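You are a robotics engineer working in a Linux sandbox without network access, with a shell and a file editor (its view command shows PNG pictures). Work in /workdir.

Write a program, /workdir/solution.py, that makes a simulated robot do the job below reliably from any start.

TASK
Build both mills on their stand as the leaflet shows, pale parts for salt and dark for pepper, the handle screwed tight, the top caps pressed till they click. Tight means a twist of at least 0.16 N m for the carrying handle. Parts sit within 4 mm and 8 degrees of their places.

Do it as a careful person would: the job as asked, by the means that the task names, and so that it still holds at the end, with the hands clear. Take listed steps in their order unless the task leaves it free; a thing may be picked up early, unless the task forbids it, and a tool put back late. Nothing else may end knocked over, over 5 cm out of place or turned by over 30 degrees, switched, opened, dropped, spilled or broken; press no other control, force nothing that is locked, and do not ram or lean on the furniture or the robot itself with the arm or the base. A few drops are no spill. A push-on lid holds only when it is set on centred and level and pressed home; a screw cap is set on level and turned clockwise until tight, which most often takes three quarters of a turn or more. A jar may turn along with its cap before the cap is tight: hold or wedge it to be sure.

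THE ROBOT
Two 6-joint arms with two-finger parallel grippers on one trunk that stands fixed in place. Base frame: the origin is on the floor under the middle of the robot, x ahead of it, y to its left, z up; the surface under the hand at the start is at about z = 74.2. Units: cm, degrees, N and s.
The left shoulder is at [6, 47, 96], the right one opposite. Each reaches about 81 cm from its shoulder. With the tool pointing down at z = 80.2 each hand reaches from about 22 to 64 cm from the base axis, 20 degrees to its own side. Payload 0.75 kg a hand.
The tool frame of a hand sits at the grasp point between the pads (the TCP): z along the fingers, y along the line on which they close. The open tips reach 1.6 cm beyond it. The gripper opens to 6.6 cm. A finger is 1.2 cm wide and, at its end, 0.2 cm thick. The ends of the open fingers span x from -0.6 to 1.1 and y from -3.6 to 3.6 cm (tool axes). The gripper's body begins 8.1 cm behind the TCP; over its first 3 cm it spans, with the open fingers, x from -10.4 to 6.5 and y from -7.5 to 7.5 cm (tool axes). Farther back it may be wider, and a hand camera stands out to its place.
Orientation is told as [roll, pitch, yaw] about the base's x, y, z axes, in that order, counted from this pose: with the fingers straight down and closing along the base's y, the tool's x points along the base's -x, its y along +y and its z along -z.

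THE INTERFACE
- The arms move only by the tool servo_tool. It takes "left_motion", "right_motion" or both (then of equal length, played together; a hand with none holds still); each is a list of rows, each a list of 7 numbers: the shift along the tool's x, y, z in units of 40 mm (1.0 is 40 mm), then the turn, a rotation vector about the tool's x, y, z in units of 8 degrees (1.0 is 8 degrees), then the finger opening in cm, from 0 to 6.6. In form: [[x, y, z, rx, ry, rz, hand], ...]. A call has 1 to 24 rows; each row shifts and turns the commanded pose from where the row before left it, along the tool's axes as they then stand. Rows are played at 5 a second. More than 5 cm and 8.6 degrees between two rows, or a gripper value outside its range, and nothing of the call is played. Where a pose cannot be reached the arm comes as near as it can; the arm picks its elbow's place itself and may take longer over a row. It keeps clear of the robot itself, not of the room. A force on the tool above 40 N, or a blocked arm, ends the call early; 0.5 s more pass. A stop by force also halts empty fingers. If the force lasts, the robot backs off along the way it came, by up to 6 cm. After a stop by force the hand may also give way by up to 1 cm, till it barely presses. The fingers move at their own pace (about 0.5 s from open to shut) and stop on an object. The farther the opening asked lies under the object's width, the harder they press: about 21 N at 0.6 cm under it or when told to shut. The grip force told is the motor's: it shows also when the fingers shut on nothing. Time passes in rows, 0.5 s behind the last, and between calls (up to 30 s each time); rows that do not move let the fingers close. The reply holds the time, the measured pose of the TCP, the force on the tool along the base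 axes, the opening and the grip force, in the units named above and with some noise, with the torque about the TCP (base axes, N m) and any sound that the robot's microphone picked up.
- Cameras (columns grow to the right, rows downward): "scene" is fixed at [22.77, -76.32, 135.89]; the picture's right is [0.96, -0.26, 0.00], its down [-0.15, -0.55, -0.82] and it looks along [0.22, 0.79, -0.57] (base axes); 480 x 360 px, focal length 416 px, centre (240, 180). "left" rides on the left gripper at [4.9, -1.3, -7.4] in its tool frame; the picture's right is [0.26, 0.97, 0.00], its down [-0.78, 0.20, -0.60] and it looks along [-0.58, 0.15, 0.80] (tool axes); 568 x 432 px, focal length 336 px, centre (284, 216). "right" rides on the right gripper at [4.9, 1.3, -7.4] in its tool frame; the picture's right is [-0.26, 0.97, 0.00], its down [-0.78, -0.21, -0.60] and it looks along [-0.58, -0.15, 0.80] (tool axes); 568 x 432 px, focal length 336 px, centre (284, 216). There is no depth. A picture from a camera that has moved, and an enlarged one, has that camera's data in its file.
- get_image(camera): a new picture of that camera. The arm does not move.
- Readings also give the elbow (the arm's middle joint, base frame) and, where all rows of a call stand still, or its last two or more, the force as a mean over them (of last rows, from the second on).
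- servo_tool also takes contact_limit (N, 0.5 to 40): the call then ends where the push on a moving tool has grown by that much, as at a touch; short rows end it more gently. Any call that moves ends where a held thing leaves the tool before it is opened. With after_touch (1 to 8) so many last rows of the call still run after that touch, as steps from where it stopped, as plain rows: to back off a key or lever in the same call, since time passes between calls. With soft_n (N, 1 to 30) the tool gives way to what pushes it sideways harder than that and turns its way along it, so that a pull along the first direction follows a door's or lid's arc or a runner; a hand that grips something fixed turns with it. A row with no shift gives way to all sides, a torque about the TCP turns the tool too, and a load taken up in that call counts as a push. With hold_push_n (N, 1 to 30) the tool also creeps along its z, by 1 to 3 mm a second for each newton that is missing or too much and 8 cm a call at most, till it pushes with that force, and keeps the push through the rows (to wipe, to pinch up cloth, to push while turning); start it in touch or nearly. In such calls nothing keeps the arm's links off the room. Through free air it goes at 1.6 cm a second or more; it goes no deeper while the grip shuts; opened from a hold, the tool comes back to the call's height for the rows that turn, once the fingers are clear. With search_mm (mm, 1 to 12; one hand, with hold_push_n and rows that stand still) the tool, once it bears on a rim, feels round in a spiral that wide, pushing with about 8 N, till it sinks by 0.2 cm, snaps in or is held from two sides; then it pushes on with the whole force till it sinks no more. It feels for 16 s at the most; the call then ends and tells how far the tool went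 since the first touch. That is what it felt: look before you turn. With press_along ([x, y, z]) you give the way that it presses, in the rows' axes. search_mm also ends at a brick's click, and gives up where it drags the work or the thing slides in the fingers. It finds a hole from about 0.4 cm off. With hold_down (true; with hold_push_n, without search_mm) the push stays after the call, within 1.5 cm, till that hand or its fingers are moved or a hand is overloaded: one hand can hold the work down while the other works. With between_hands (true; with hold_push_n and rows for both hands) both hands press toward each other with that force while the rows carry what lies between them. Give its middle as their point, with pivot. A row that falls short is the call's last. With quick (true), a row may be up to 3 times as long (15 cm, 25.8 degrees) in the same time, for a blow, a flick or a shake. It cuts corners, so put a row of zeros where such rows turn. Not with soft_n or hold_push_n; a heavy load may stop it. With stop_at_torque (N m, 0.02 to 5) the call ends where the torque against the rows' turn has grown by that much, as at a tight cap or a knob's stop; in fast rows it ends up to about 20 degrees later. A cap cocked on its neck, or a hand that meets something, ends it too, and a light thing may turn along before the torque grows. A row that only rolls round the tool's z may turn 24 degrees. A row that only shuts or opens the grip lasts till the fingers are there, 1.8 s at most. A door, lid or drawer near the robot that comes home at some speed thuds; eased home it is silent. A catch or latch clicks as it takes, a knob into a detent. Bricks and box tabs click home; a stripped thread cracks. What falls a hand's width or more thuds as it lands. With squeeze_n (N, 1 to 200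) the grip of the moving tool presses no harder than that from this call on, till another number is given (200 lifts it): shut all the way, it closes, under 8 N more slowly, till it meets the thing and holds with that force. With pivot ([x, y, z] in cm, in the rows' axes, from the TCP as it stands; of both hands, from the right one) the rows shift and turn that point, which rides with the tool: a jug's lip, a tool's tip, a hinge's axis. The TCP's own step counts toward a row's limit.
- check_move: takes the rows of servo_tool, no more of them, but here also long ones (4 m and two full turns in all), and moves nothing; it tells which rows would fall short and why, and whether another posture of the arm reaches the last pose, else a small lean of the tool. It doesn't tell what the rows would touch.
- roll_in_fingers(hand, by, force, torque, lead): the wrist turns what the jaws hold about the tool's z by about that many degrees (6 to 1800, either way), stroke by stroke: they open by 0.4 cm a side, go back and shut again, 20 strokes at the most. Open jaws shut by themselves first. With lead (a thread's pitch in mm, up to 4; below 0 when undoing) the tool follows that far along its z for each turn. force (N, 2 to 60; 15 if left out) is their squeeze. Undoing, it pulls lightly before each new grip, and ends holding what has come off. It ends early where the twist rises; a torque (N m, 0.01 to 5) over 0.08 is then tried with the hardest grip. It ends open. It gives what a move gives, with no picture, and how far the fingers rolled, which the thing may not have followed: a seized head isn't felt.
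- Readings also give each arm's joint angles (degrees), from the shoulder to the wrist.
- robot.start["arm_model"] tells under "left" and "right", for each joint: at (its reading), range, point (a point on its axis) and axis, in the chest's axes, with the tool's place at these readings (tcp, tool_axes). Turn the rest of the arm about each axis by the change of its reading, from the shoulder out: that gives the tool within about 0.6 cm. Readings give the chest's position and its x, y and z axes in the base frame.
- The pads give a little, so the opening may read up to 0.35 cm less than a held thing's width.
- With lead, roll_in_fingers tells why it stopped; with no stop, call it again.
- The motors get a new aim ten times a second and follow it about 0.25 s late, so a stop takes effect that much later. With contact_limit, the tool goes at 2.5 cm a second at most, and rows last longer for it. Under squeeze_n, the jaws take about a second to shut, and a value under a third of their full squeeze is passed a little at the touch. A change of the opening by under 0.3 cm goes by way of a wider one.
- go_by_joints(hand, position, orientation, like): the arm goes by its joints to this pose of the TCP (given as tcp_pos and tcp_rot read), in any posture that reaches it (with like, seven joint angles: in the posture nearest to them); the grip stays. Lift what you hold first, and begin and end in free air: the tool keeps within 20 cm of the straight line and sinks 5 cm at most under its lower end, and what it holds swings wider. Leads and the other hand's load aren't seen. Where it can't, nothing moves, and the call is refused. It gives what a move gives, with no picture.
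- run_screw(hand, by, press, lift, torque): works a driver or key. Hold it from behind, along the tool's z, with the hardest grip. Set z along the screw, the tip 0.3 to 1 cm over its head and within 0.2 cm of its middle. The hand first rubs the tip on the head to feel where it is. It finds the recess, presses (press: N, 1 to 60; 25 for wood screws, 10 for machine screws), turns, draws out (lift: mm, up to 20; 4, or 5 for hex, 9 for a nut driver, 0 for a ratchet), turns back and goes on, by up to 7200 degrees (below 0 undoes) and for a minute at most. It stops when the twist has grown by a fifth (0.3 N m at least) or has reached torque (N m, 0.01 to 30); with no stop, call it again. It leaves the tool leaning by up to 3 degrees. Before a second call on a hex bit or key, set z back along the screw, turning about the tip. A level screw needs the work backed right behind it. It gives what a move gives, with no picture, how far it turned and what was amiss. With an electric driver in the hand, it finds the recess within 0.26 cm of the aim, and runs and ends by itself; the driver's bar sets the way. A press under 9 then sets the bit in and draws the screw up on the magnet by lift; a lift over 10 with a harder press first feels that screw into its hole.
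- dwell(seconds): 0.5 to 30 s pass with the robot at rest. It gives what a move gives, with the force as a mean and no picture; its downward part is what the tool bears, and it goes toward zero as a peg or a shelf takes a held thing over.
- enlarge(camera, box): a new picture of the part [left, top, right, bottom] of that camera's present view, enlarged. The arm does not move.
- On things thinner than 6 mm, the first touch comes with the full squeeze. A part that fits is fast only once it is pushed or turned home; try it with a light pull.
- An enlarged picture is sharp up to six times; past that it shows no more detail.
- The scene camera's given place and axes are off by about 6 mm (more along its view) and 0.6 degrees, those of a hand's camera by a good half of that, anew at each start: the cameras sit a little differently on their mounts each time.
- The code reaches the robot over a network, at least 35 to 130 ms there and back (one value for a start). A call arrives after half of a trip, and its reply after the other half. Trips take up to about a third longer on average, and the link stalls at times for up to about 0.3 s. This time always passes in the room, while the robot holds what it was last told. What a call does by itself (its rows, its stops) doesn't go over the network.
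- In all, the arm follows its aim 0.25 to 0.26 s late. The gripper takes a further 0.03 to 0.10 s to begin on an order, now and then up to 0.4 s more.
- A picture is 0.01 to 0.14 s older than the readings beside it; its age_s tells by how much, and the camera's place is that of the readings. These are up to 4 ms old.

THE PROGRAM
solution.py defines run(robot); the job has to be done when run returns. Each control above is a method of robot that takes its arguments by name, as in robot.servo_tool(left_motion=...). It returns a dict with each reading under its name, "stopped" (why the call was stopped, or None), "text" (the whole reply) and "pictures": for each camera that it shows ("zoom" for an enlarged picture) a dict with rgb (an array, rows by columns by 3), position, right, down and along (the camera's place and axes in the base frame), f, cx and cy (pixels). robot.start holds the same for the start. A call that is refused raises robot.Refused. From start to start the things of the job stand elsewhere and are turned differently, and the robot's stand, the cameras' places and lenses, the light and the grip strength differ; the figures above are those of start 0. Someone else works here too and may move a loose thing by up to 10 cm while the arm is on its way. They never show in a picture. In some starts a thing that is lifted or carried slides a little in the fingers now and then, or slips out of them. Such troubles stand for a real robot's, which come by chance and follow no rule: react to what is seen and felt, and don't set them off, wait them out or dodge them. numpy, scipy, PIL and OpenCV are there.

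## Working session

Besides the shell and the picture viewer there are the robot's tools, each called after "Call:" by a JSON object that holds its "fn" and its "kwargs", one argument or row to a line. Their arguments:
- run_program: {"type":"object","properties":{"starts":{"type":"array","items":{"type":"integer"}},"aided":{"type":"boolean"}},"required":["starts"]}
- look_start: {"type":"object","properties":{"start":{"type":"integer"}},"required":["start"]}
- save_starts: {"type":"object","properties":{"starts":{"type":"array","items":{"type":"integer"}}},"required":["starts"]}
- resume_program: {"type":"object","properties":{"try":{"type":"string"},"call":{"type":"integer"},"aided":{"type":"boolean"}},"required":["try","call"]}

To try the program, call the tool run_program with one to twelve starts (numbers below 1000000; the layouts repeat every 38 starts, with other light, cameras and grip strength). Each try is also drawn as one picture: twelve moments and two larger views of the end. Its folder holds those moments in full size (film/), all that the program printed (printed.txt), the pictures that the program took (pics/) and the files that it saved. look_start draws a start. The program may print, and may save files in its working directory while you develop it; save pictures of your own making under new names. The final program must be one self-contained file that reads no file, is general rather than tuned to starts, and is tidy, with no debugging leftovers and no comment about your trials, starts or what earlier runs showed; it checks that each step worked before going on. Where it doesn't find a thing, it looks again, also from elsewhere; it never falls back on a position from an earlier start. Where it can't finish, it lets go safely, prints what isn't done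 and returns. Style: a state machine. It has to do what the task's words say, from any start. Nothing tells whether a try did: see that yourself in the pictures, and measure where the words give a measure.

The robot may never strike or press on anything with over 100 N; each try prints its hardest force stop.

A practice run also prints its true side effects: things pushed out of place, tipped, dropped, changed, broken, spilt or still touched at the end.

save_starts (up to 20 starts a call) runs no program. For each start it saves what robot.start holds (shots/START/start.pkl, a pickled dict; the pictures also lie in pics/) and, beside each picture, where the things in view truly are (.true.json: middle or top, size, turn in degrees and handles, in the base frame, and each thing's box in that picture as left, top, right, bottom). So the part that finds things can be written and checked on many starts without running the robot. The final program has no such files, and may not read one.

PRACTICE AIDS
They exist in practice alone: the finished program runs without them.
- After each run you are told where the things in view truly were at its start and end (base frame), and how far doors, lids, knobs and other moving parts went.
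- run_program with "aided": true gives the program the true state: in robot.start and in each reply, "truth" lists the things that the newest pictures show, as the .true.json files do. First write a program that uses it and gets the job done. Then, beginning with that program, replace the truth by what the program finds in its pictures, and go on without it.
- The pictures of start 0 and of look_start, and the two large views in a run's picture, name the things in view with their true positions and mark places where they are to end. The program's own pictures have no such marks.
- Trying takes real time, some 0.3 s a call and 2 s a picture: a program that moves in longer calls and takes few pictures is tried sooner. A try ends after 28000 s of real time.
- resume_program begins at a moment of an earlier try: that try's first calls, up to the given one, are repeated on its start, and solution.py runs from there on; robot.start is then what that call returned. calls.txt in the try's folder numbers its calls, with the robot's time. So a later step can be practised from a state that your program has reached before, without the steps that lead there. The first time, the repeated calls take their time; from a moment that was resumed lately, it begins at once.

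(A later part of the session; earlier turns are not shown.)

View /workdir/runs/035_start43/film.png

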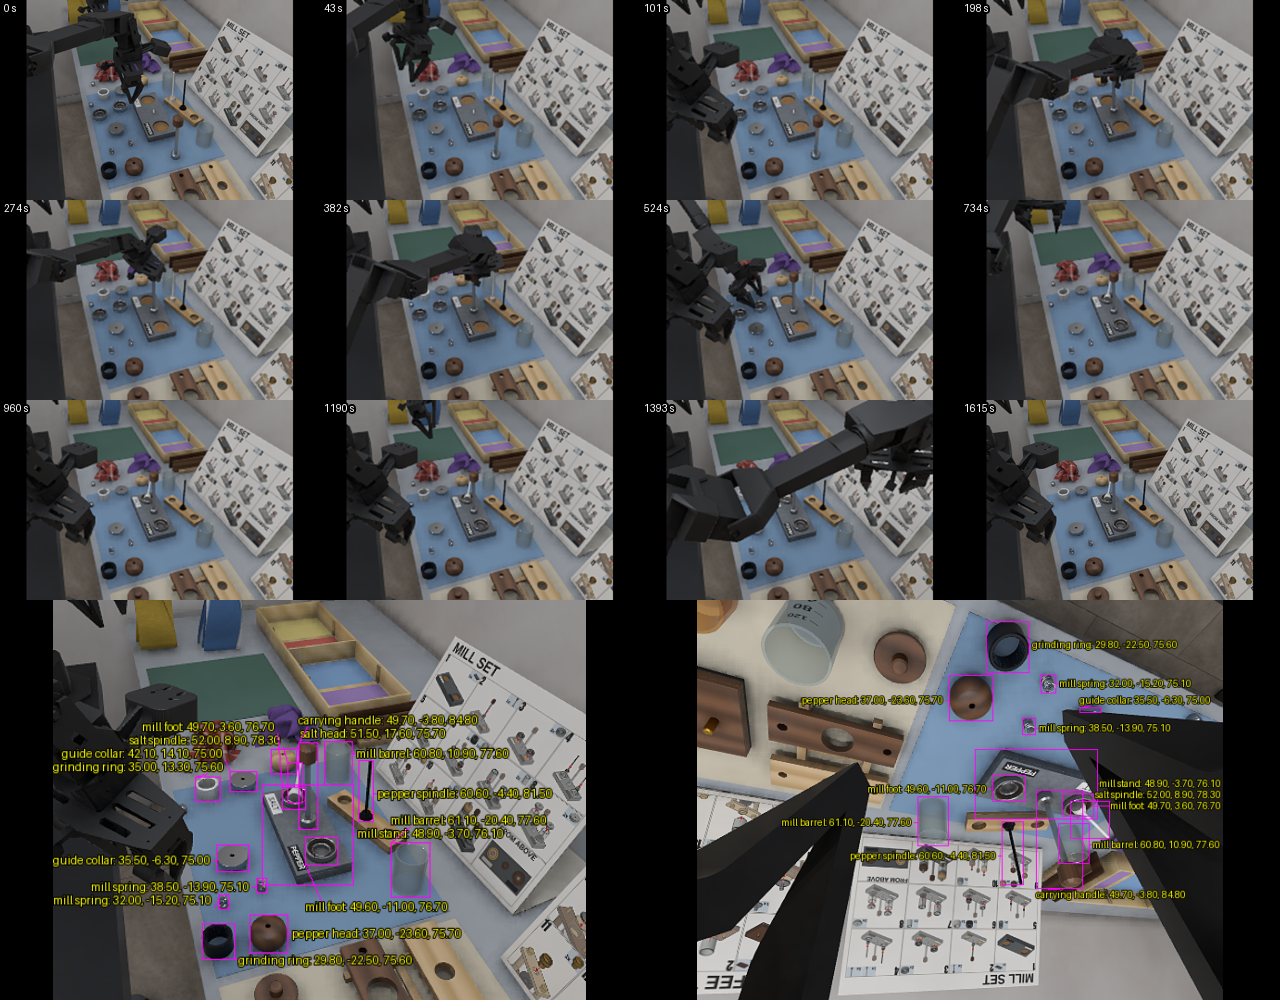

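```bash
cd /workdir && wc -l src/* && cat src/a_base.py src/b_shapes.py
```

```text
    73 src/a_base.py
   185 src/b_shapes.py
   341 src/c_vision.py
    67 src/d_kin.py
   315 src/e_arm.py
   152 src/f_plan.py
   109 src/g_find.py
   211 src/h_kit.py
   155 src/i_survey.py
   536 src/j_job.py
  2144 total
from collections import Counter, namedtuple
from copy import copy
from itertools import chain, product

import cv2
import numpy as np
from scipy.spatial.distance import cdist
from scipy.spatial.transform import Rotation

UP = np.array([0.0, 0.0, 1.0])
TABLE = 74.15

norm = np.linalg.norm


class Trouble(Exception):
    """A step did not go as it should."""


def unit(v):
    return v / np.maximum(norm(v, axis=-1, keepdims=True), 1e-9)


def turn(rotvec):
    return cv2.Rodrigues(np.asarray(rotvec, float))[0]


def rotvec(R):
    return Rotation.from_matrix(R).as_rotvec()


def turn_z(degrees):
    return turn(UP * np.radians(degrees))


def swing(a, b):
    """The shortest rotation vector that takes direction a to direction b."""
    axis = np.cross(a, b)
    return unit(axis) * np.arctan2(norm(axis), a @ b)


class Pose:
    """A rigid placement: rotation matrix R and origin p."""

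    def __init__(self, p=(0, 0, 0), R=None):
        self.p = np.array(p, float)
        self.R = np.eye(3) if R is None else np.array(R, float)

    def __matmul__(self, other):
        return Pose(self.p + self.R @ other.p, self.R @ other.R)

    def inv(self):
        return Pose(-self.R.T @ self.p, self.R.T)

    def out(self, points):
        return np.asarray(points, float) @ self.R.T + self.p

    def into(self, points):
        return (np.asarray(points, float) - self.p) @ self.R

    def moved(self, step):
        """Shifted by step[:3] and turned about its origin by step[3:], in outer axes."""
        return Pose(self.p + step[:3], turn(step[3:]) @ self.R if len(step) > 3 else self.R)

    def minus(self, other):
        return np.r_[self.p - other.p, rotvec(self.R @ other.R.T)]

    def towards(self, other, share):
        return self.moved(other.minus(self) * share)

    @property
    def axis(self):
        return self.R[:, 2]


# --------------------------------------------------------------------------------------
# Shapes of the kit's parts, in cm
# --------------------------------------------------------------------------------------

class Lathe:
    """A turned surface. Its profile (radius, height, is it a sharp edge) has the solid on its left."""

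    def __init__(self, profile, at=(0, 0, 0), opaque=True):
        profile = np.array(profile, float)
        self.r, self.z, self.sharp = profile[:, 0], profile[:, 1], profile[:, 2] > 0
        self.at, self.opaque = np.array(at, float), opaque
        self.normal = unit(np.c_[np.diff(self.z), -np.diff(self.r)])

    def edges(self, eye, step):
        """Points and tangents of the creases and outlines that face the eye."""
        eye = eye - self.at
        far, bearing = np.hypot(eye[0], eye[1]), np.arctan2(eye[1], eye[0])
        points, tangents = [], []
        for i, (r, z) in enumerate(zip(self.r, self.z)):
            if r < 0.05:
                continue
            count = int(np.clip(2 * np.pi * r / step, 10, 72))
            a = (np.arange(count) + 0.5) * 2 * np.pi / count
            sides = self.normal[max(i - 1, 0):i + 1]
            facing = sides[:, :1] * (far * np.cos(a) - r) + sides[:, 1:] * (eye[2] - z) > 0
            keep = facing.any(0) & (self.sharp[i] | ~facing.all(0))
            if not self.opaque and self.sharp[i]:
                keep[:] = True
            a = a[keep] + bearing
            points.append(np.c_[r * np.cos(a), r * np.sin(a), np.full(len(a), z)])
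            tangents.append(np.c_[-np.sin(a), np.cos(a), np.zeros(len(a))])
        for i, (nr, nz) in enumerate(self.normal):
            cosine = (self.r[i] - nz * (eye[2] - self.z[i]) / nr) / far if nr > 0.05 else 2
            if abs(cosine) >= 1:
                continue
            dr, dz = self.r[i + 1] - self.r[i], self.z[i + 1] - self.z[i]
            count = int(np.clip(round(np.hypot(dr, dz) / step), 0, 40))
            t = (np.arange(count) + 0.5) / max(count, 1)
            for a in (bearing + np.arccos(cosine), bearing - np.arccos(cosine)):
                r = self.r[i] + dr * t
                points.append(np.c_[r * np.cos(a), r * np.sin(a), self.z[i] + dz * t])
                tangents.append(np.tile([dr * np.cos(a), dr * np.sin(a), dz], (count, 1)))
        return np.vstack(points) + self.at, np.vstack(tangents)

    def hides(self, points, eye):
        if not self.opaque:
            return np.zeros(len(points), bool)
        p, d = points - self.at, unit(eye - points)
        reach = norm(eye - points, axis=1)[:, None]
        r0, z0 = self.r[:-1] - 0.02 * self.normal[:, 0], self.z[:-1] - 0.02 * self.normal[:, 1]
        dr, dz = np.diff(self.r), np.diff(self.z)
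        dz = np.where(np.abs(dz) < 1e-3, 1e-3, dz)
        slope = dr / dz
        r_here, r_rate = r0 + slope * (p[:, 2:] - z0), slope * d[:, 2:]
        a = (d[:, :2] ** 2).sum(1)[:, None] - r_rate ** 2 + 1e-12
        b = (d[:, :2] * p[:, :2]).sum(1)[:, None] - r_here * r_rate
        c = (p[:, :2] ** 2).sum(1)[:, None] - r_here ** 2
        root = b * b - a * c
        hit = np.zeros(root.shape, bool)
        for sign in (-1, 1):
            t = (-b + sign * np.sqrt(np.maximum(root, 0))) / a
            share = (p[:, 2:] + t * d[:, 2:] - z0) / dz
            hit |= (root > 0) & (t > 0.12) & (t < reach) & (share > 0) & (share < 1)
        return hit.any(1)


class Block:
    """A box with round pockets (x, y, radius) in its top."""

    def __init__(self, low, high, pockets=()):
        self.low, self.high, self.pockets = np.array(low, float), np.array(high, float), pockets

    def edges(self, eye, step):
        points, tangents = [np.zeros((0, 3))], [np.zeros((0, 3))]
        ends = np.array([self.low, self.high])
        facing = np.array([eye < self.low, eye > self.high])
        for k in range(3):
            i, j = (k + 1) % 3, (k + 2) % 3
            count = int(min((self.high[k] - self.low[k]) / step, 40))
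            for a, b in np.ndindex(2, 2):
                on_floor = (i == 2 and a == 0) or (j == 2 and b == 0)
                if count and (facing[a, i] or facing[b, j]) and not on_floor:
                    line = np.empty((count, 3))
                    line[:, i], line[:, j] = ends[a, i], ends[b, j]
                    line[:, k] = np.linspace(self.low[k], self.high[k], count + 2)[1:-1]
                    points.append(line)
                    tangents.append(np.tile(np.eye(3)[k], (count, 1)))
        return np.vstack(points), np.vstack(tangents)

    def hides(self, points, eye):
        d = eye - points + 1e-9
        t0, t1 = (self.low + 0.04 - points) / d, (self.high - 0.04 - points) / d
        enter, leave = np.minimum(t0, t1).max(1), np.maximum(t0, t1).min(1)
        hit = (enter < leave) & (leave > 0) & (enter < 1) & (self.high[2] - self.low[2] > 0.1)
        at_top = points + d * (self.high[2] - points[:, 2:]) / d[:, 2:]
        for x, y, radius in self.pockets:
            hit &= np.hypot(at_top[:, 0] - x, at_top[:, 1] - y) > radius + 0.02
        return hit


class Wires:
    """Straight edges that hide nothing."""

    def __init__(self, ends):
        self.ends = np.array(ends, float)

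    def edges(self, eye, step):
        lines = [np.linspace(a, b, int(norm(b - a) / step) + 3)[1:-1] for a, b in self.ends]
        return np.vstack(lines), np.vstack([np.tile(line[-1] - line[0], (len(line), 1)) for line in lines])

    def hides(self, points, eye):
        return np.zeros(len(points), bool)


class Shape:
    """What a thing looks like (pieces) and the room it takes (bulk: radius, from, to, and for slabs half x, half y)."""

    def __init__(self, pieces, bulk, clarity=1.0):
        self.pieces, self.bulk, self.clarity = pieces, np.array([(*b, 0, 0)[:5] for b in bulk], float), clarity
        self.radius, self.height = (self.bulk[:, 0] + norm(self.bulk[:, 3:], axis=1)).max(), self.bulk[:, 2].max()

    def distance(self, points):
        radius, bottom, top = self.bulk[:, :3].T
        out = norm(np.maximum(np.abs(points[:, None, :2]) - self.bulk[:, 3:], 0), axis=2) - radius
        over = np.maximum(bottom - points[:, 2:], points[:, 2:] - top)
        return (np.hypot(np.maximum(out, 0), np.maximum(over, 0)) + np.minimum(np.maximum(out, over), 0)).min(1)

    def width_at(self, height):
        return 2 * max(radius for radius, bottom, top in self.bulk[:, :3] if bottom <= height <= top)

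    def spheres(self):
        return np.array([(0, 0, z, radius) for radius, bottom, top in self.bulk[:, :3]
                         for z in np.linspace(bottom, top, int((top - bottom) / max(radius, 1)) + 3)[1:-1]])

    def edges(self, eye, step):
        found = [piece.edges(eye, step) for piece in self.pieces]
        return np.vstack([f[0] for f in found]), np.vstack([f[1] for f in found])

    def hides(self, points, eye):
        return np.any([piece.hides(points, eye) for piece in self.pieces], axis=0)


def turned(profile, bulk, opaque=True):
    return Shape([Lathe(profile, opaque=opaque)], bulk, 1.0 if opaque else 0.75)


def pocketed(length, width, top, floor, pockets):
    return [Block((-length / 2, -width / 2, 0), (length / 2, width / 2, top), pockets)] + [
        Lathe([(r + 1, top, 0), (r, top, 1), (r, floor, 1), (0, floor, 0)], (x, y, 0), False) for x, y, r in pockets]


STAND_TOP, SEAT_FLOOR, SEAT_X, SEAT_Y = 2.4, 1.65, 7.4, 0.75
RACK_TOP, RACK_FLOOR, RACK_PITCH = 1.8, 0.6, 6.0

SHAPES = {
    "foot": turned([(0, 0, 0), (2.5, 0, 0), (2.6, 0.15, 0), (2.6, 1.8, 1), (2.42, 1.8, 1), (2.3, 1.68, 1),
                    (2.3, 0.4, 0), (1.6, 0.4, 0), (1.6, 1.3, 1), (1.48, 1.3, 0), (1.4, 1.2, 1), (1.4, 0.4, 0),
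                    (0, 0.4, 0)], [(2.6, 0, 1.8)]),
    "spindle": turned([(0, 0, 0), (1.3, 0, 0), (1.3, 1.0, 0), (0.78, 2.4, 1), (0.3, 2.4, 0), (0.3, 13.45, 0),
                       (0.18, 13.6, 0), (0, 13.6, 0)], [(1.3, 0, 2.4), (0.3, 2.4, 13.6)]),
    "spring": turned([(0.55, 0, 0), (0.68, 0, 0), (0.68, 1.96, 1), (0.55, 1.96, 1), (0.55, 0, 0)], [(0.7, 0, 2.0)]),
    "ring": turned([(1.75, 0, 0), (2.2, 0, 0), (2.2, 2.65, 1), (2.05, 2.8, 0), (1.75, 2.8, 1), (1.75, 0, 0)],
                   [(2.2, 0, 2.8)]),
    "barrel": turned([(2.35, 0, 1), (2.6, 0, 1), (2.6, 7.0, 1), (2.35, 7.0, 1), (2.35, 0, 0)], [(2.6, 0, 7.0)], False),
    "collar": turned([(0.4, 0, 0), (2.2, 0, 0), (2.2, 0.6, 0), (2.6, 0.6, 0), (2.6, 1.58, 1), (0.4, 1.6, 1),
                      (0.4, 0, 0)], [(2.6, 0, 1.6)]),
    "head": turned([(0.4, 0, 0), (2.3, 0, 0), (2.6, 0.5, 0), (2.7, 1.2, 0), (2.7, 1.9, 0), (2.4, 2.7, 0), (1.8, 3.2, 0),
                    (0.4, 3.2, 1), (0.4, 0, 0)], [(2.7, 0, 3.2)]),
    "cap": turned([(0, 0, 0), (0.85, 0, 0), (0.85, 1.3, 1), (0.5, 1.7, 1), (0, 1.7, 0)], [(0.85, 0, 1.7)]),
    "handle": turned([(0, 0, 0), (1.4, 0, 0), (1.4, 1.5, 1), (1.1, 1.8, 1), (0.45, 1.8, 0), (0.45, 13.5, 0),
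                      (1.1, 13.5, 0), (1.5, 13.9, 0), (1.5, 16.1, 1), (1.1, 16.5, 0), (0, 16.5, 0)],
                     [(1.4, 0, 1.8), (0.45, 1.8, 13.5), (1.5, 13.5, 16.5)]),
    "stand": Shape(pocketed(22.4, 9.5, STAND_TOP, SEAT_FLOOR, [(x, SEAT_Y, 2.71) for x in (-SEAT_X, SEAT_X)])
                   + [Block((x - 3.05, -4.25, STAND_TOP), (x + 3.05, -2.45, STAND_TOP + 0.03))
                      for x in (-SEAT_X, SEAT_X)]
                   + [Lathe([(0.4, STAND_TOP, 0), (0.4, 3.8, 0), (0.28, 4.0, 1), (0, 4.0, 0)], at=(0, SEAT_Y, 0))],
                   [(0.3, 0, STAND_TOP, 10.9, 4.45), (1.25, STAND_TOP, 4.0)]),
    "rack": Shape(pocketed(17.0, 4.4, RACK_TOP, RACK_FLOOR, [(k * RACK_PITCH, 0, 1.45) for k in (-1, 0, 1)]),
                  [(0.3, 0, RACK_TOP, 8.2, 1.9)]),
    "open fingers": Shape([Wires([np.array(line) * [1, side, 1] for side in (-1, 1) for line in (
        [(0.84, 3.54, 1.6), (1.49, 4.81, -1.5)], [(-0.14, 3.3, 1.6), (-1.56, 3.68, -2.5)],
        [(0.95, 3.3, 1.6), (-0.1, 3.3, 1.6)])])], [(5.0, 0, 1.0)]),
}
```

```bash
cd /workdir && cat src/j_job.py
```

```text
# --------------------------------------------------------------------------------------
# The job: a state machine in which each state returns the next one
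# --------------------------------------------------------------------------------------

PATIENCE = 7
FASTENED = ("handle", "cap")
STATIONS, TIGHT, MOST_TURNING = 9, 0.17, 3000
# Held up by a seat, the soft arm strays outwards by this share of the depth that it is aimed under it.
STRAYING = 0.4


class Job:
    def __init__(self, robot):
        self.rig, self.kit = Rig(robot), Kit()
        self.belief, self.arms = self.rig.belief, self.rig.arms
        self.arm, self.part, self.goal, self.grip, self.facing = self.arms[0], None, None, None, None
        self.gates, self.misses, self.watched_from = [], 0, []
        self.headings, self.twists, self.turned = [], [], 0.0
        self.errands, self.set_aside, self.refuted, self.fastened = None, [], [], False
        self.troubles, self.surveyed = 0, False
        self.belief.loosen(self.kit.stand, doubt(self.kit.stand))

    def run(self):
        state = self.survey
        while state:
            state = self.advance(state)

    def advance(self, state):
        try:
            return state()
        except Trouble as trouble:
            print(f"Trouble in '{state.__name__}': {trouble}")
            self.troubles, self.surveyed = self.troubles + 1, False
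            if self.part and state in (self.choose, self.approach, self.grasp):
                self.refuted.append(copy(self.part))
            return self.recover if self.troubles < PATIENCE + 4 else self.report

    # ---- Moving ----

    @property
    def obstacles(self):
        return self.kit.obstacles(self.arm.held)

    def go(self, arm, pose):
        goal = arm.posture_for(pose, 5.0)
        way = goal is not None and route(arm, goal, self.obstacles, self.rig.other(arm).room())
        if not way:
            raise Trouble(f"the {arm.side} arm has no free way")
        self.rig.play(arm, way)

    def park(self, arm):
        home = Pose([24, 33 * arm.sign, TABLE + 30], leaning(-38 * arm.sign, 15))
        if norm(arm.tool.pose.p - home.p) > 3:
            arm.opening = OPEN
            self.go(arm, home)

    def park_both(self):
        for arm in (self.rig.other(self.arm), self.arm)[::(-1) ** self.troubles]:
            self.park(arm)

    def upright(self, base):
        """The tool's pose that holds the part upright with its base at a point."""
        return Pose(base, self.facing) @ self.part.local.inv()

    def bring_to(self, base, touching=False):
        """Take the held part straight to a point, in stages that each start from where it really got."""
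        start, outwards = self.part.pose.p, unit((base - self.arm.kinematics.shoulder) * [1, 1, 0])
        base = base - outwards * STRAYING * max(self.goal.point[2] - base[2], 0)
        count = int(norm(base - start) / 3.0) + 1
        for k in range(count):
            stage = self.upright(start + (base - start) * (k + 1) / count)
            self.rig.play(self.arm, line(self.arm, stage, 0.4), touching)

    def round_handle(self, heading, height):
        """The tool's pose at the handle's knob."""
        grip = self.part.local.inv() if self.arm.held else self.grip
        return Pose(self.goal.point + UP * height, turn_z(heading)) @ grip

    def swing_to(self, heading, height, touching=False):
        """Take the tool round the handle's axis; how far aside of its aim it ends."""
        arm = self.arm
        now = bearing(arm.tool.pose.R @ self.round_handle(0, 0).R[0])
        headings = np.linspace(now, heading, int(abs(heading - now) / (4 if touching else 7)) + 2)[1:]
        poses = [self.round_handle(h, height) for h in headings]
        self.rig.play(arm, postures_for(arm, poses), touching)
        return norm((arm.tool.pose.p - poses[-1].p)[:2])

    def attach(self, thing, parent, covariance):
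        thing.local, thing.parent = parent.pose.inv() @ thing.pose if parent else thing.pose, parent
        self.belief.loosen(thing, covariance, keep=0)

    def let_go(self, opening):
        arm, held = self.arm, self.arm.held
        arm.held = None
        if held and self.goal.step:
            self.attach(held, self.kit.stand, deviations(0.1, 0.15, 1.0, 0.01))
        elif held:
            held.local, held.parent = Pose(np.r_[held.pose.p[:2], TABLE]), None
            self.belief.loosen(held, doubt(held), keep=0)
        self.rig.ease(arm)
        self.rig.grip(arm, opening)

    # ---- Seeing ----

    def views(self, focus, size):
        """Pictures from the working hand, and enlarged ones from each other camera that can see a point."""
        rig = self.rig
        others = [camera for camera in (rig.other(self.arm).camera, rig.scene) if rig.sees(camera, focus)]
        return [rig.look(self.arm.camera)] + [rig.look(camera, focus, size) for camera in others]

    def observe(self, pictures, subjects):
        """Fit the belief to pictures, with ever more doubt till they bear the subjects out; how well they do."""
        things, saved, best = self.kit.things, self.belief.saved(), (-np.inf,)
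        held = self.arm.held
        slides = [slide for slide in SLIDES if held in subjects and slide[0] < held.shape.height]
        for scale, slide in [(1, None), (3, None), (8, None)] + [(4, slide) for slide in slides]:
            self.belief.restore(saved)
            if slide:
                held.local = slid(held, *slide)
            for thing in subjects:
                self.belief.loosen(thing, scale ** 2 * doubt(thing))
            for arm in self.arms:
                self.belief.loosen(arm.tool, (scale - 1) ** 2 * DRIFT_DOUBT)
            self.belief.fit(pictures, things)
            of_things = [support(pictures, [thing], things) for thing in subjects]
            of_things.append(weakest_support(pictures, self.part, things))
            shares = of_things + [support([picture], subjects, things, CLEAR) for picture in pictures]
            worth = np.mean(shares) + min(shares) - 0.1 * np.log(scale)
            if worth > best[0]:
                best = (worth, min(of_things), self.belief.saved())
            if min(shares) >= CLEAR:
                break
        self.belief.restore(best[2])
        for picture in pictures:
            picture.pose = picture.camera.pose
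        return best[1]

    def confirm(self, pictures):
        """Make sure that the part is where it is believed to be."""
        if self.observe(pictures, [self.part]) < PRESENT - 0.02 * self.troubles:
            raise Trouble(f"the {self.part.kind} is not seen where it should be")

    def follow_knob(self):
        """The stand may creep while the handle is turned: see where the knob is now, and turn round that place."""
        self.belief.loosen(self.kit.stand, deviations(0.2, 0, 0, 0.5))
        self.confirm([self.rig.look(self.arm.camera)])
        self.goal = self.goal._replace(point=np.r_[self.part.top[:2], self.kit.seat(self.goal.step)[2]])
        self.rig.rest()

    def close_ups(self, focus, size):
        """Enlarged pictures of a point from several sides, taken from high above the table."""
        yield self.rig.look(self.rig.scene, focus, size)
        for arm in self.arms:
            for change in (-30, 0, 30):
                heading = bearing(focus - arm.kinematics.shoulder) + change
                poses = [viewing(arm, focus, heading, slope, 32 / np.sin(np.radians(slope))) for slope in (56, 48, 41)]
                for pose in [pose for pose in poses if arm.posture_for(pose, 5.0) is not None][:1]:
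                    self.go(arm, pose)
                    yield self.rig.look(arm.camera, focus, size)
            self.park(arm)

    def likeness(self, picture, thing):
        """How well a picture can be made to show a thing, its base too, since any straight edge may pass for a rod."""
        things, saved = self.kit.things + [thing], self.belief.saved()
        self.belief.fit([picture], things)
        share = min(support([picture], [thing], things), 1.4 * Outline(picture, thing, things).support(up_to=3.5))
        self.belief.restore(saved)
        return share

    def bears_out(self, thing):
        """Whether close-ups show a thing that the survey has only hinted at."""
        self.belief.loosen(thing, 2 * doubt(thing) + deviations(0, 0.06, np.degrees(0.06 / thing.shape.radius), 0))
        shares = [self.likeness(picture, thing) for picture in self.close_ups(thing.middle, 5 + thing.shape.height / 2)]
        self.belief.forget(thing)
        return np.median([share for share in shares if share] or 0) > CLEAR - 0.01 * (2 + self.troubles)

    def watch(self, focus):
        """Bring the idle hand's camera to where it sees a point across the other view of it."""
        worker, arm = self.arm, self.rig.other(self.arm)
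        descent = np.r_[UP * (self.part.pose.p - self.goal.point), 0]
        busy = np.vstack([worker.spheres(), worker.spheres()[:-LINKS] - descent])
        overhead = self.part.kind == "handle"
        other_eye = (self.rig.scene if overhead else worker.camera).pose.p
        screens = self.kit.obstacles(self.part, *self.goal.near)
        choices = []
        for change, slope, distance in product(range(-60, 61, 15), (15, 28, 42), (22, 29)):
            heading = bearing(focus - arm.kinematics.shoulder) + change
            pose = viewing(arm, focus, heading, slope, distance)
            q = arm.posture_for(pose)
            if q is None:
                continue
            spheres, sight = arm.spheres(q), sight_line(focus, pose.out(arm.camera.local.p))
            if gaps(spheres, self.obstacles).min() < 2 or arm_gap(spheres, busy) < 4:
                continue
            free = min(gaps(sight, screens).min(), arm_gap(sight[1:], worker.spheres()) + 1)
            across = abs(np.sin(np.radians(abs(heading - bearing(focus - other_eye)) - 10)))
            hiding = overhead and arm_gap(sight_line(focus, other_eye), spheres) < 1.5
            tried = any(abs(heading - earlier) < 25 for earlier in self.watched_from)
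            worth = 3 * across + 0.6 * min(free, 2.5) - 0.03 * distance - abs(slope - 25) / 40 - abs(change) / 120
            choices.append((worth - 2 * hiding - 3 * tried, heading, pose))
        for _, heading, pose in sorted(choices, key=lambda choice: -choice[0])[:6]:
            way = route(arm, arm.posture_for(pose), self.obstacles, worker.room())
            if way:
                self.watched_from.append(heading)
                return self.rig.play(arm, way)

    def tour(self):
        """Pictures from each hand's round over the table, and scene pictures of each tile when it is least hidden."""
        rig, pictures, tiles = self.rig, [], dict.fromkeys(TILES, (-1, None))
        aside = min(self.troubles, 1) * turn_z(140 * self.troubles)[0]

        def overlook():
            for tile in TILES:
                focus = np.r_[tile, TABLE + 3] + aside
                free = np.mean([rig.sees(rig.scene, focus + shift) for shift in lattice(14, 7)])
                if free > tiles[tile][0] + 0.1:
                    tiles[tile] = free, rig.look(rig.scene, focus, 14)

        overlook()
        for arm in self.arms:
            for x, y, heading, slope in VIEWS:
                focus = [x, y * arm.sign, TABLE] + 3 * aside
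                pose = viewing(arm, focus, (heading + 12 * aside[0]) * arm.sign, slope, 38)
                if arm.posture_for(pose, 5.0) is not None:
                    self.go(arm, pose)
                    pictures.append(rig.look(arm.camera))
                    overlook()
            self.park(arm)
        return [picture for _, picture in tiles.values()] + pictures

    # ---- States ----

    def survey(self):
        """Look over the table from many places, from other ones after trouble, and find the kit."""
        kit = self.kit
        self.park_both()
        if self.troubles >= PATIENCE:
            return self.report
        known, kit.surroundings = kit.surroundings.places, Surroundings()
        try:
            survey = Survey(self.rig, kit, self.tour())
            survey.find_fingers()
            survey.find_stand()
            survey.find_parts(self.part, 12 * (1 + self.troubles // 3), self.refuted, self.bears_out)
            known = np.vstack([known, [thing.pose.p[:2] for thing in kit.things]])
        finally:
            kit.surroundings = Surroundings(known)
        self.errands, self.surveyed = None, True
        return self.choose

    def choose(self):
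        """Settle which part is taken next, by which hand and how."""
        kit = self.kit
        if not kit.todo:
            return self.finish
        if not self.surveyed or self.troubles >= PATIENCE:
            return self.survey
        step, part = kit.todo[0], kit.part_for(kit.todo[0])
        self.part = part
        if part is None:
            raise Trouble(f"no {step.kind} is found")
        for kit.surroundings.rim in Surroundings.RIMS:
            direct = kit.plan_step(self.arms)
            if self.errands is None or direct.cost > EASY:
                self.errands = kit.errands(self.arms)
            asides = (kit.plan_aside(self.arms, thing) for thing, due in self.errands.items()
                      if due == step and thing not in self.set_aside)
            plan = next(filter(None, asides), direct)
            if plan.cost < np.inf:
                _, self.part, self.goal, self.arm, self.grip, self.facing = plan
                return self.approach
        raise Trouble(f"no hand can take the {step.kind}")

    def grasp_pose(self):
        return Pose(self.part.pose.p, self.facing) @ self.grip

    def approach(self):
        """Come up to the part, and see at two distances that it is still there."""
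        arm, part, planned = self.arm, self.part, self.part.pose.p
        self.park(self.rig.other(arm))
        arm.opening = opening_for(part.kind)
        self.go(arm, backed(self.grasp_pose(), 6.5))
        for distance in (2.5, None):
            self.confirm([self.rig.look(arm.camera)])
            if norm(part.pose.p - planned) > 0.6:
                return self.withdraw
            if distance:
                self.rig.play(arm, line(arm, backed(self.grasp_pose(), distance)))
        return self.inspect if self.is_done() else self.grasp

    def withdraw(self):
        """Draw back from a part that is not where the grip was planned."""
        self.troubles, self.errands = self.troubles + 1, None
        self.rig.play(self.arm, line(self.arm, backed(self.arm.tool.pose, 3)))
        return self.choose

    def grasp(self):
        arm, part, pose = self.arm, self.part, self.grasp_pose()
        self.rig.rest()
        self.rig.play(arm, line(arm, pose))
        self.rig.settle(arm, pose, HANDLING[part.kind].contact, across=0.15, height=0.12)
        self.rig.grip(arm, 0)
        width = grip_width(part.kind)
        if abs(arm.width + 0.15 - width) > min(0.6, width / 2):
            raise Trouble(f"the fingers shut to {arm.width:.1f} cm on the {part.kind}")
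        threaded, lift = self.goal.step and self.kit.is_threaded(part, self.goal.step), lift_for(part)
        part.local, part.parent = Pose(part.pose.p, self.facing), None
        self.attach(part, arm.tool, np.diag(np.r_[0.15, 0.06, 0.15, np.radians([1.0, 2.0, 1.0])] ** 2))
        part.local.p[1] = 0
        arm.held, arm.held_width = part, arm.width
        self.gates, self.misses = HANDLING[part.kind].gates[bool(threaded):] if self.goal.step else [], 0
        if threaded:
            self.facing = turn_z(bearing(self.facing[:, 0]))
            return self.align if self.gates else self.lower
        self.rig.play(arm, line(arm, lifted(arm.tool.pose, lift)))
        return self.carry

    def carry(self):
        part, goal = self.part, self.goal
        cost, frame = self.kit.placing(self.arm, part, part.local.inv(), goal)
        if cost == np.inf:
            cost, frame = self.kit.placing(self.arm, part, self.grip, goal)
        self.facing = frame.R
        self.go(self.arm, self.upright(goal.point + UP * (goal.rise + 0.8)))
        if self.gates:
            return self.align
        self.confirm(self.views(part.middle, 8))
        return self.lower

    def gate(self):
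        """The thing that forms the next narrow place, and the middle of that place."""
        return self.kit.guide(self.goal.step, self.gates[0]), self.kit.gate_point(self.goal.step, self.gates[0])

    def hover(self):
        """Take the part over the next narrow place, the higher the more often it has missed, and up before across."""
        point = self.gate()[1] + UP * (1.6 + 0.5 * self.misses)
        if self.part.pose.p[2] < point[2] - 1.4:
            self.rig.play(self.arm, line(self.arm, lifted(self.arm.tool.pose, point[2] - self.part.pose.p[2])))
        self.bring_to(point)

    def align(self):
        """Hold the part just above the next narrow place, and centre it by sight."""
        arm, part, play = self.arm, self.part, self.gates[0].play
        guide, point = self.gate()
        self.hover()
        if not self.misses:
            self.watched_from = []
        if self.misses != 1:
            self.watch(point + UP)
        for thing in self.goal.near:
            self.belief.loosen(thing, doubt(thing))
        for _ in range(4):
            before = self.gate()[1] - part.pose.p
            pictures = self.views(self.gate()[1] + UP, 4.5 + self.misses)
            if self.observe(pictures, [part, guide]) < PRESENT - 0.015 * (self.misses + self.troubles):
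                return self.missed("is not seen clearly")
            change = norm(self.gate()[1] - part.pose.p - before)
            self.rig.rest()
            if change > 1.0:
                self.hover()
            self.rig.settle(arm, self.upright(self.gate()[1] + UP * 0.5), part.local.p, across=play)
            if change < 0.15 + play:
                break
        return self.thread

    def missed(self, how):
        self.misses += 1
        if self.misses > 4:
            self.hover()
            raise Trouble(f"the {self.part.kind} {how}")
        return self.align

    def thread(self):
        """Lower the part through the narrow place, and check that it has passed."""
        part, point = self.part, self.gate()[1]
        self.bring_to(point - UP * min(1.1, point[2] - self.goal.point[2] + 0.4), touching=True)
        if part.pose.p[2] < point[2] - 0.28 and (part.kind in FASTENED or part.pose.p[2] > self.goal.point[2] + 1.5):
            self.observe(self.views(point, 4.5), [part])
        off = part.pose.p - self.gate()[1]
        if (off[2] > -0.28 or norm(off[:2]) > self.gates[0].play + 0.6 or part.tilt > 10) and not self.has_clicked():
            return self.missed("does not go on")
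        self.gates = self.gates[1:]
        if self.gates:
            self.misses = 0
        return self.align if self.gates else self.lower

    def lower(self):
        part, seat = self.part, self.goal.point
        guide = self.goal.step and self.kit.guide(self.goal.step, HANDLING[part.kind].gates[-1])
        if guide:
            on_guide = guide.pose.out(UP * (seat[2] - guide.pose.p[2]))
            seat = self.kit.seat(self.goal.step) if guide is self.kit.stand else on_guide
            self.goal = self.goal._replace(point=seat)
        if part.pose.p[2] > seat[2] + 1.5:
            self.bring_to(seat + UP)
        if guide and part.kind in FASTENED:
            return self.engage if part.kind == "handle" else self.press
        if part.pose.p[2] > seat[2] + 0.15:
            self.bring_to(seat - UP * 0.3, touching=True)
        return self.centre if guide else self.release

    def centre(self):
        """The parts have some play on each other: stop pressing, and bring this one onto its mill's own axis."""
        part = self.part
        self.rig.ease(self.arm)
        place = np.r_[self.kit.seat(self.goal.step)[:2], part.pose.p[2]]
        if norm(place - part.pose.p) > 0.13:
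            self.rig.settle(self.arm, self.upright(place), part.local.p, tries=3)
        if part.pose.p[2] > place[2] + 0.25:
            self.bring_to(place, touching=True)
        return self.release

    def engage(self):
        """Give the handle its first part turn on the stud."""
        self.park(self.rig.other(self.arm))
        low, high = sweep(self.arm, self.goal.point, self.grip, self.obstacles, opening_for("handle"))
        if high - low < 25:
            raise Trouble("there is no room to turn the handle")
        self.headings, self.twists = np.linspace(high, low, STATIONS + 1), []
        self.swing_to(low, 0.1, touching=True)
        return self.regrip

    def regrip(self):
        """Swing back for the next stroke. The first runs with open fingers, to learn the joints' own friction."""
        self.let_go(opening_for("handle"))
        self.follow_knob()
        self.swing_to(self.headings[0], 0.25)
        self.follow_knob()
        self.rig.settle(self.arm, self.round_handle(self.headings[0], 0.25), PAD, across=0.15, height=0.3)
        if self.twists:
            self.rig.grip(self.arm, 0)
            if self.arm.width < grip_width("handle") - 0.8:
                raise Trouble("the fingers missed the handle")
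        return self.screw

    def screw(self):
        """One clockwise stroke; at each station the twist is compared with what it was there in the earlier strokes."""
        twists, extra = [], []
        for k, heading in enumerate(self.headings[1:]):
            aside = self.swing_to(heading, -0.05, touching=True)
            twists.append(self.rig.reply[self.arm.side + "_ft_torque"][2])
            if self.twists:
                self.turned += self.headings[k] - heading
                if aside > 0.7:
                    break
                extra.append(twists[k] - np.median([stroke[k] for stroke in self.twists]))
            if self.turned > 400 and sum(extra[-3:]) > 3 * TIGHT and sum(twist > TIGHT for twist in extra[-3:]) > 1:
                self.fastened = True
                self.belief.loosen(self.part, deviations(0, 0.3, 0, 0))
                return self.release
        else:
            self.twists.append(twists)
        if self.turned > MOST_TURNING:
            self.turned = 0.0
            raise Trouble("the handle turns without getting tight")
        return self.regrip

    def press(self):
        """Push the cap down, harder each time, till it clicks; if no click is heard, it must be seen to lie flush."""
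        for depth in (0.5, 0.9, 1.3, 1.7):
            if not self.has_clicked():
                self.bring_to(self.goal.point - UP * depth, touching=True)
        self.rig.rest()
        if not self.has_clicked():
            self.rig.ease(self.arm)
            self.confirm(self.views(self.part.middle, 4.5))
            if not self.kit.is_seated(self.part, self.goal.step):
                self.gates = HANDLING["cap"].gates
                return self.missed("does not click")
            print(f"No click was heard, but the {self.goal.step.mill} cap lies flush after a hard press.")
        self.fastened = True
        return self.centre

    def has_clicked(self):
        return self.part.kind == "cap" and "snap" in self.rig.heard

    def release(self):
        arm, pose = self.arm, self.arm.tool.pose
        self.let_go(opening_for(self.part.kind))
        self.rig.play(arm, line(arm, backed(pose, 4)))
        return self.inspect

    def is_done(self):
        step = self.goal.step
        if not step or not self.kit.is_seated(self.part, step):
            return False
        return step.kind not in FASTENED or self.fastened or self.has_clicked()

    def inspect(self):
        """See that the part is where it belongs before it counts as done."""
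        part, step = self.part, self.goal.step
        self.confirm(self.views(part.middle, 8))
        if not step:
            self.set_aside.append(part)
        elif self.is_done():
            if not part.parent:
                self.attach(part, self.kit.stand, doubt(part))
            self.kit.mount(part)
            self.troubles, self.part, self.fastened, self.rig.heard = 0, None, False, ""
        else:
            raise Trouble(f"the {part.kind} is not home")
        return self.choose

    def recover(self):
        """Set down or let go whatever is held, and draw back."""
        arm, part = self.arm, self.part
        self.rig.rest()
        on_its_way = arm.held and not (self.goal.step and self.kit.is_threaded(part, self.goal.step))
        if on_its_way and arm.holds() and self.troubles < PATIENCE + 2:
            goals = self.kit.free_spots(part)
            costs = [self.kit.placing(arm, part, part.local.inv(), goal)[0] + k for k, goal in enumerate(goals)]
            if min(costs, default=np.inf) < np.inf:
                self.goal, self.gates = goals[int(np.argmin(costs))], []
                return self.carry
        if arm.held or arm.opening == 0:
            self.let_go(opening_for(part.kind))
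        if part and part.distance(arm.tool.pose.p[None]) < 3:
            self.rig.play(arm, line(arm, backed(arm.tool.pose, 4)))
        return self.survey if self.kit.todo else self.finish

    def finish(self):
        self.park_both()
        return self.report

    def report(self):
        left = [f"{step.mill} {step.kind}" if step.mill else step.kind for step in self.kit.todo]
        if left:
            print("Not done: " + ", ".join(left))
        else:
            print("Both mills are built, the handle is tight and the caps are home.")


def run(robot):
    Job(robot).run()
```

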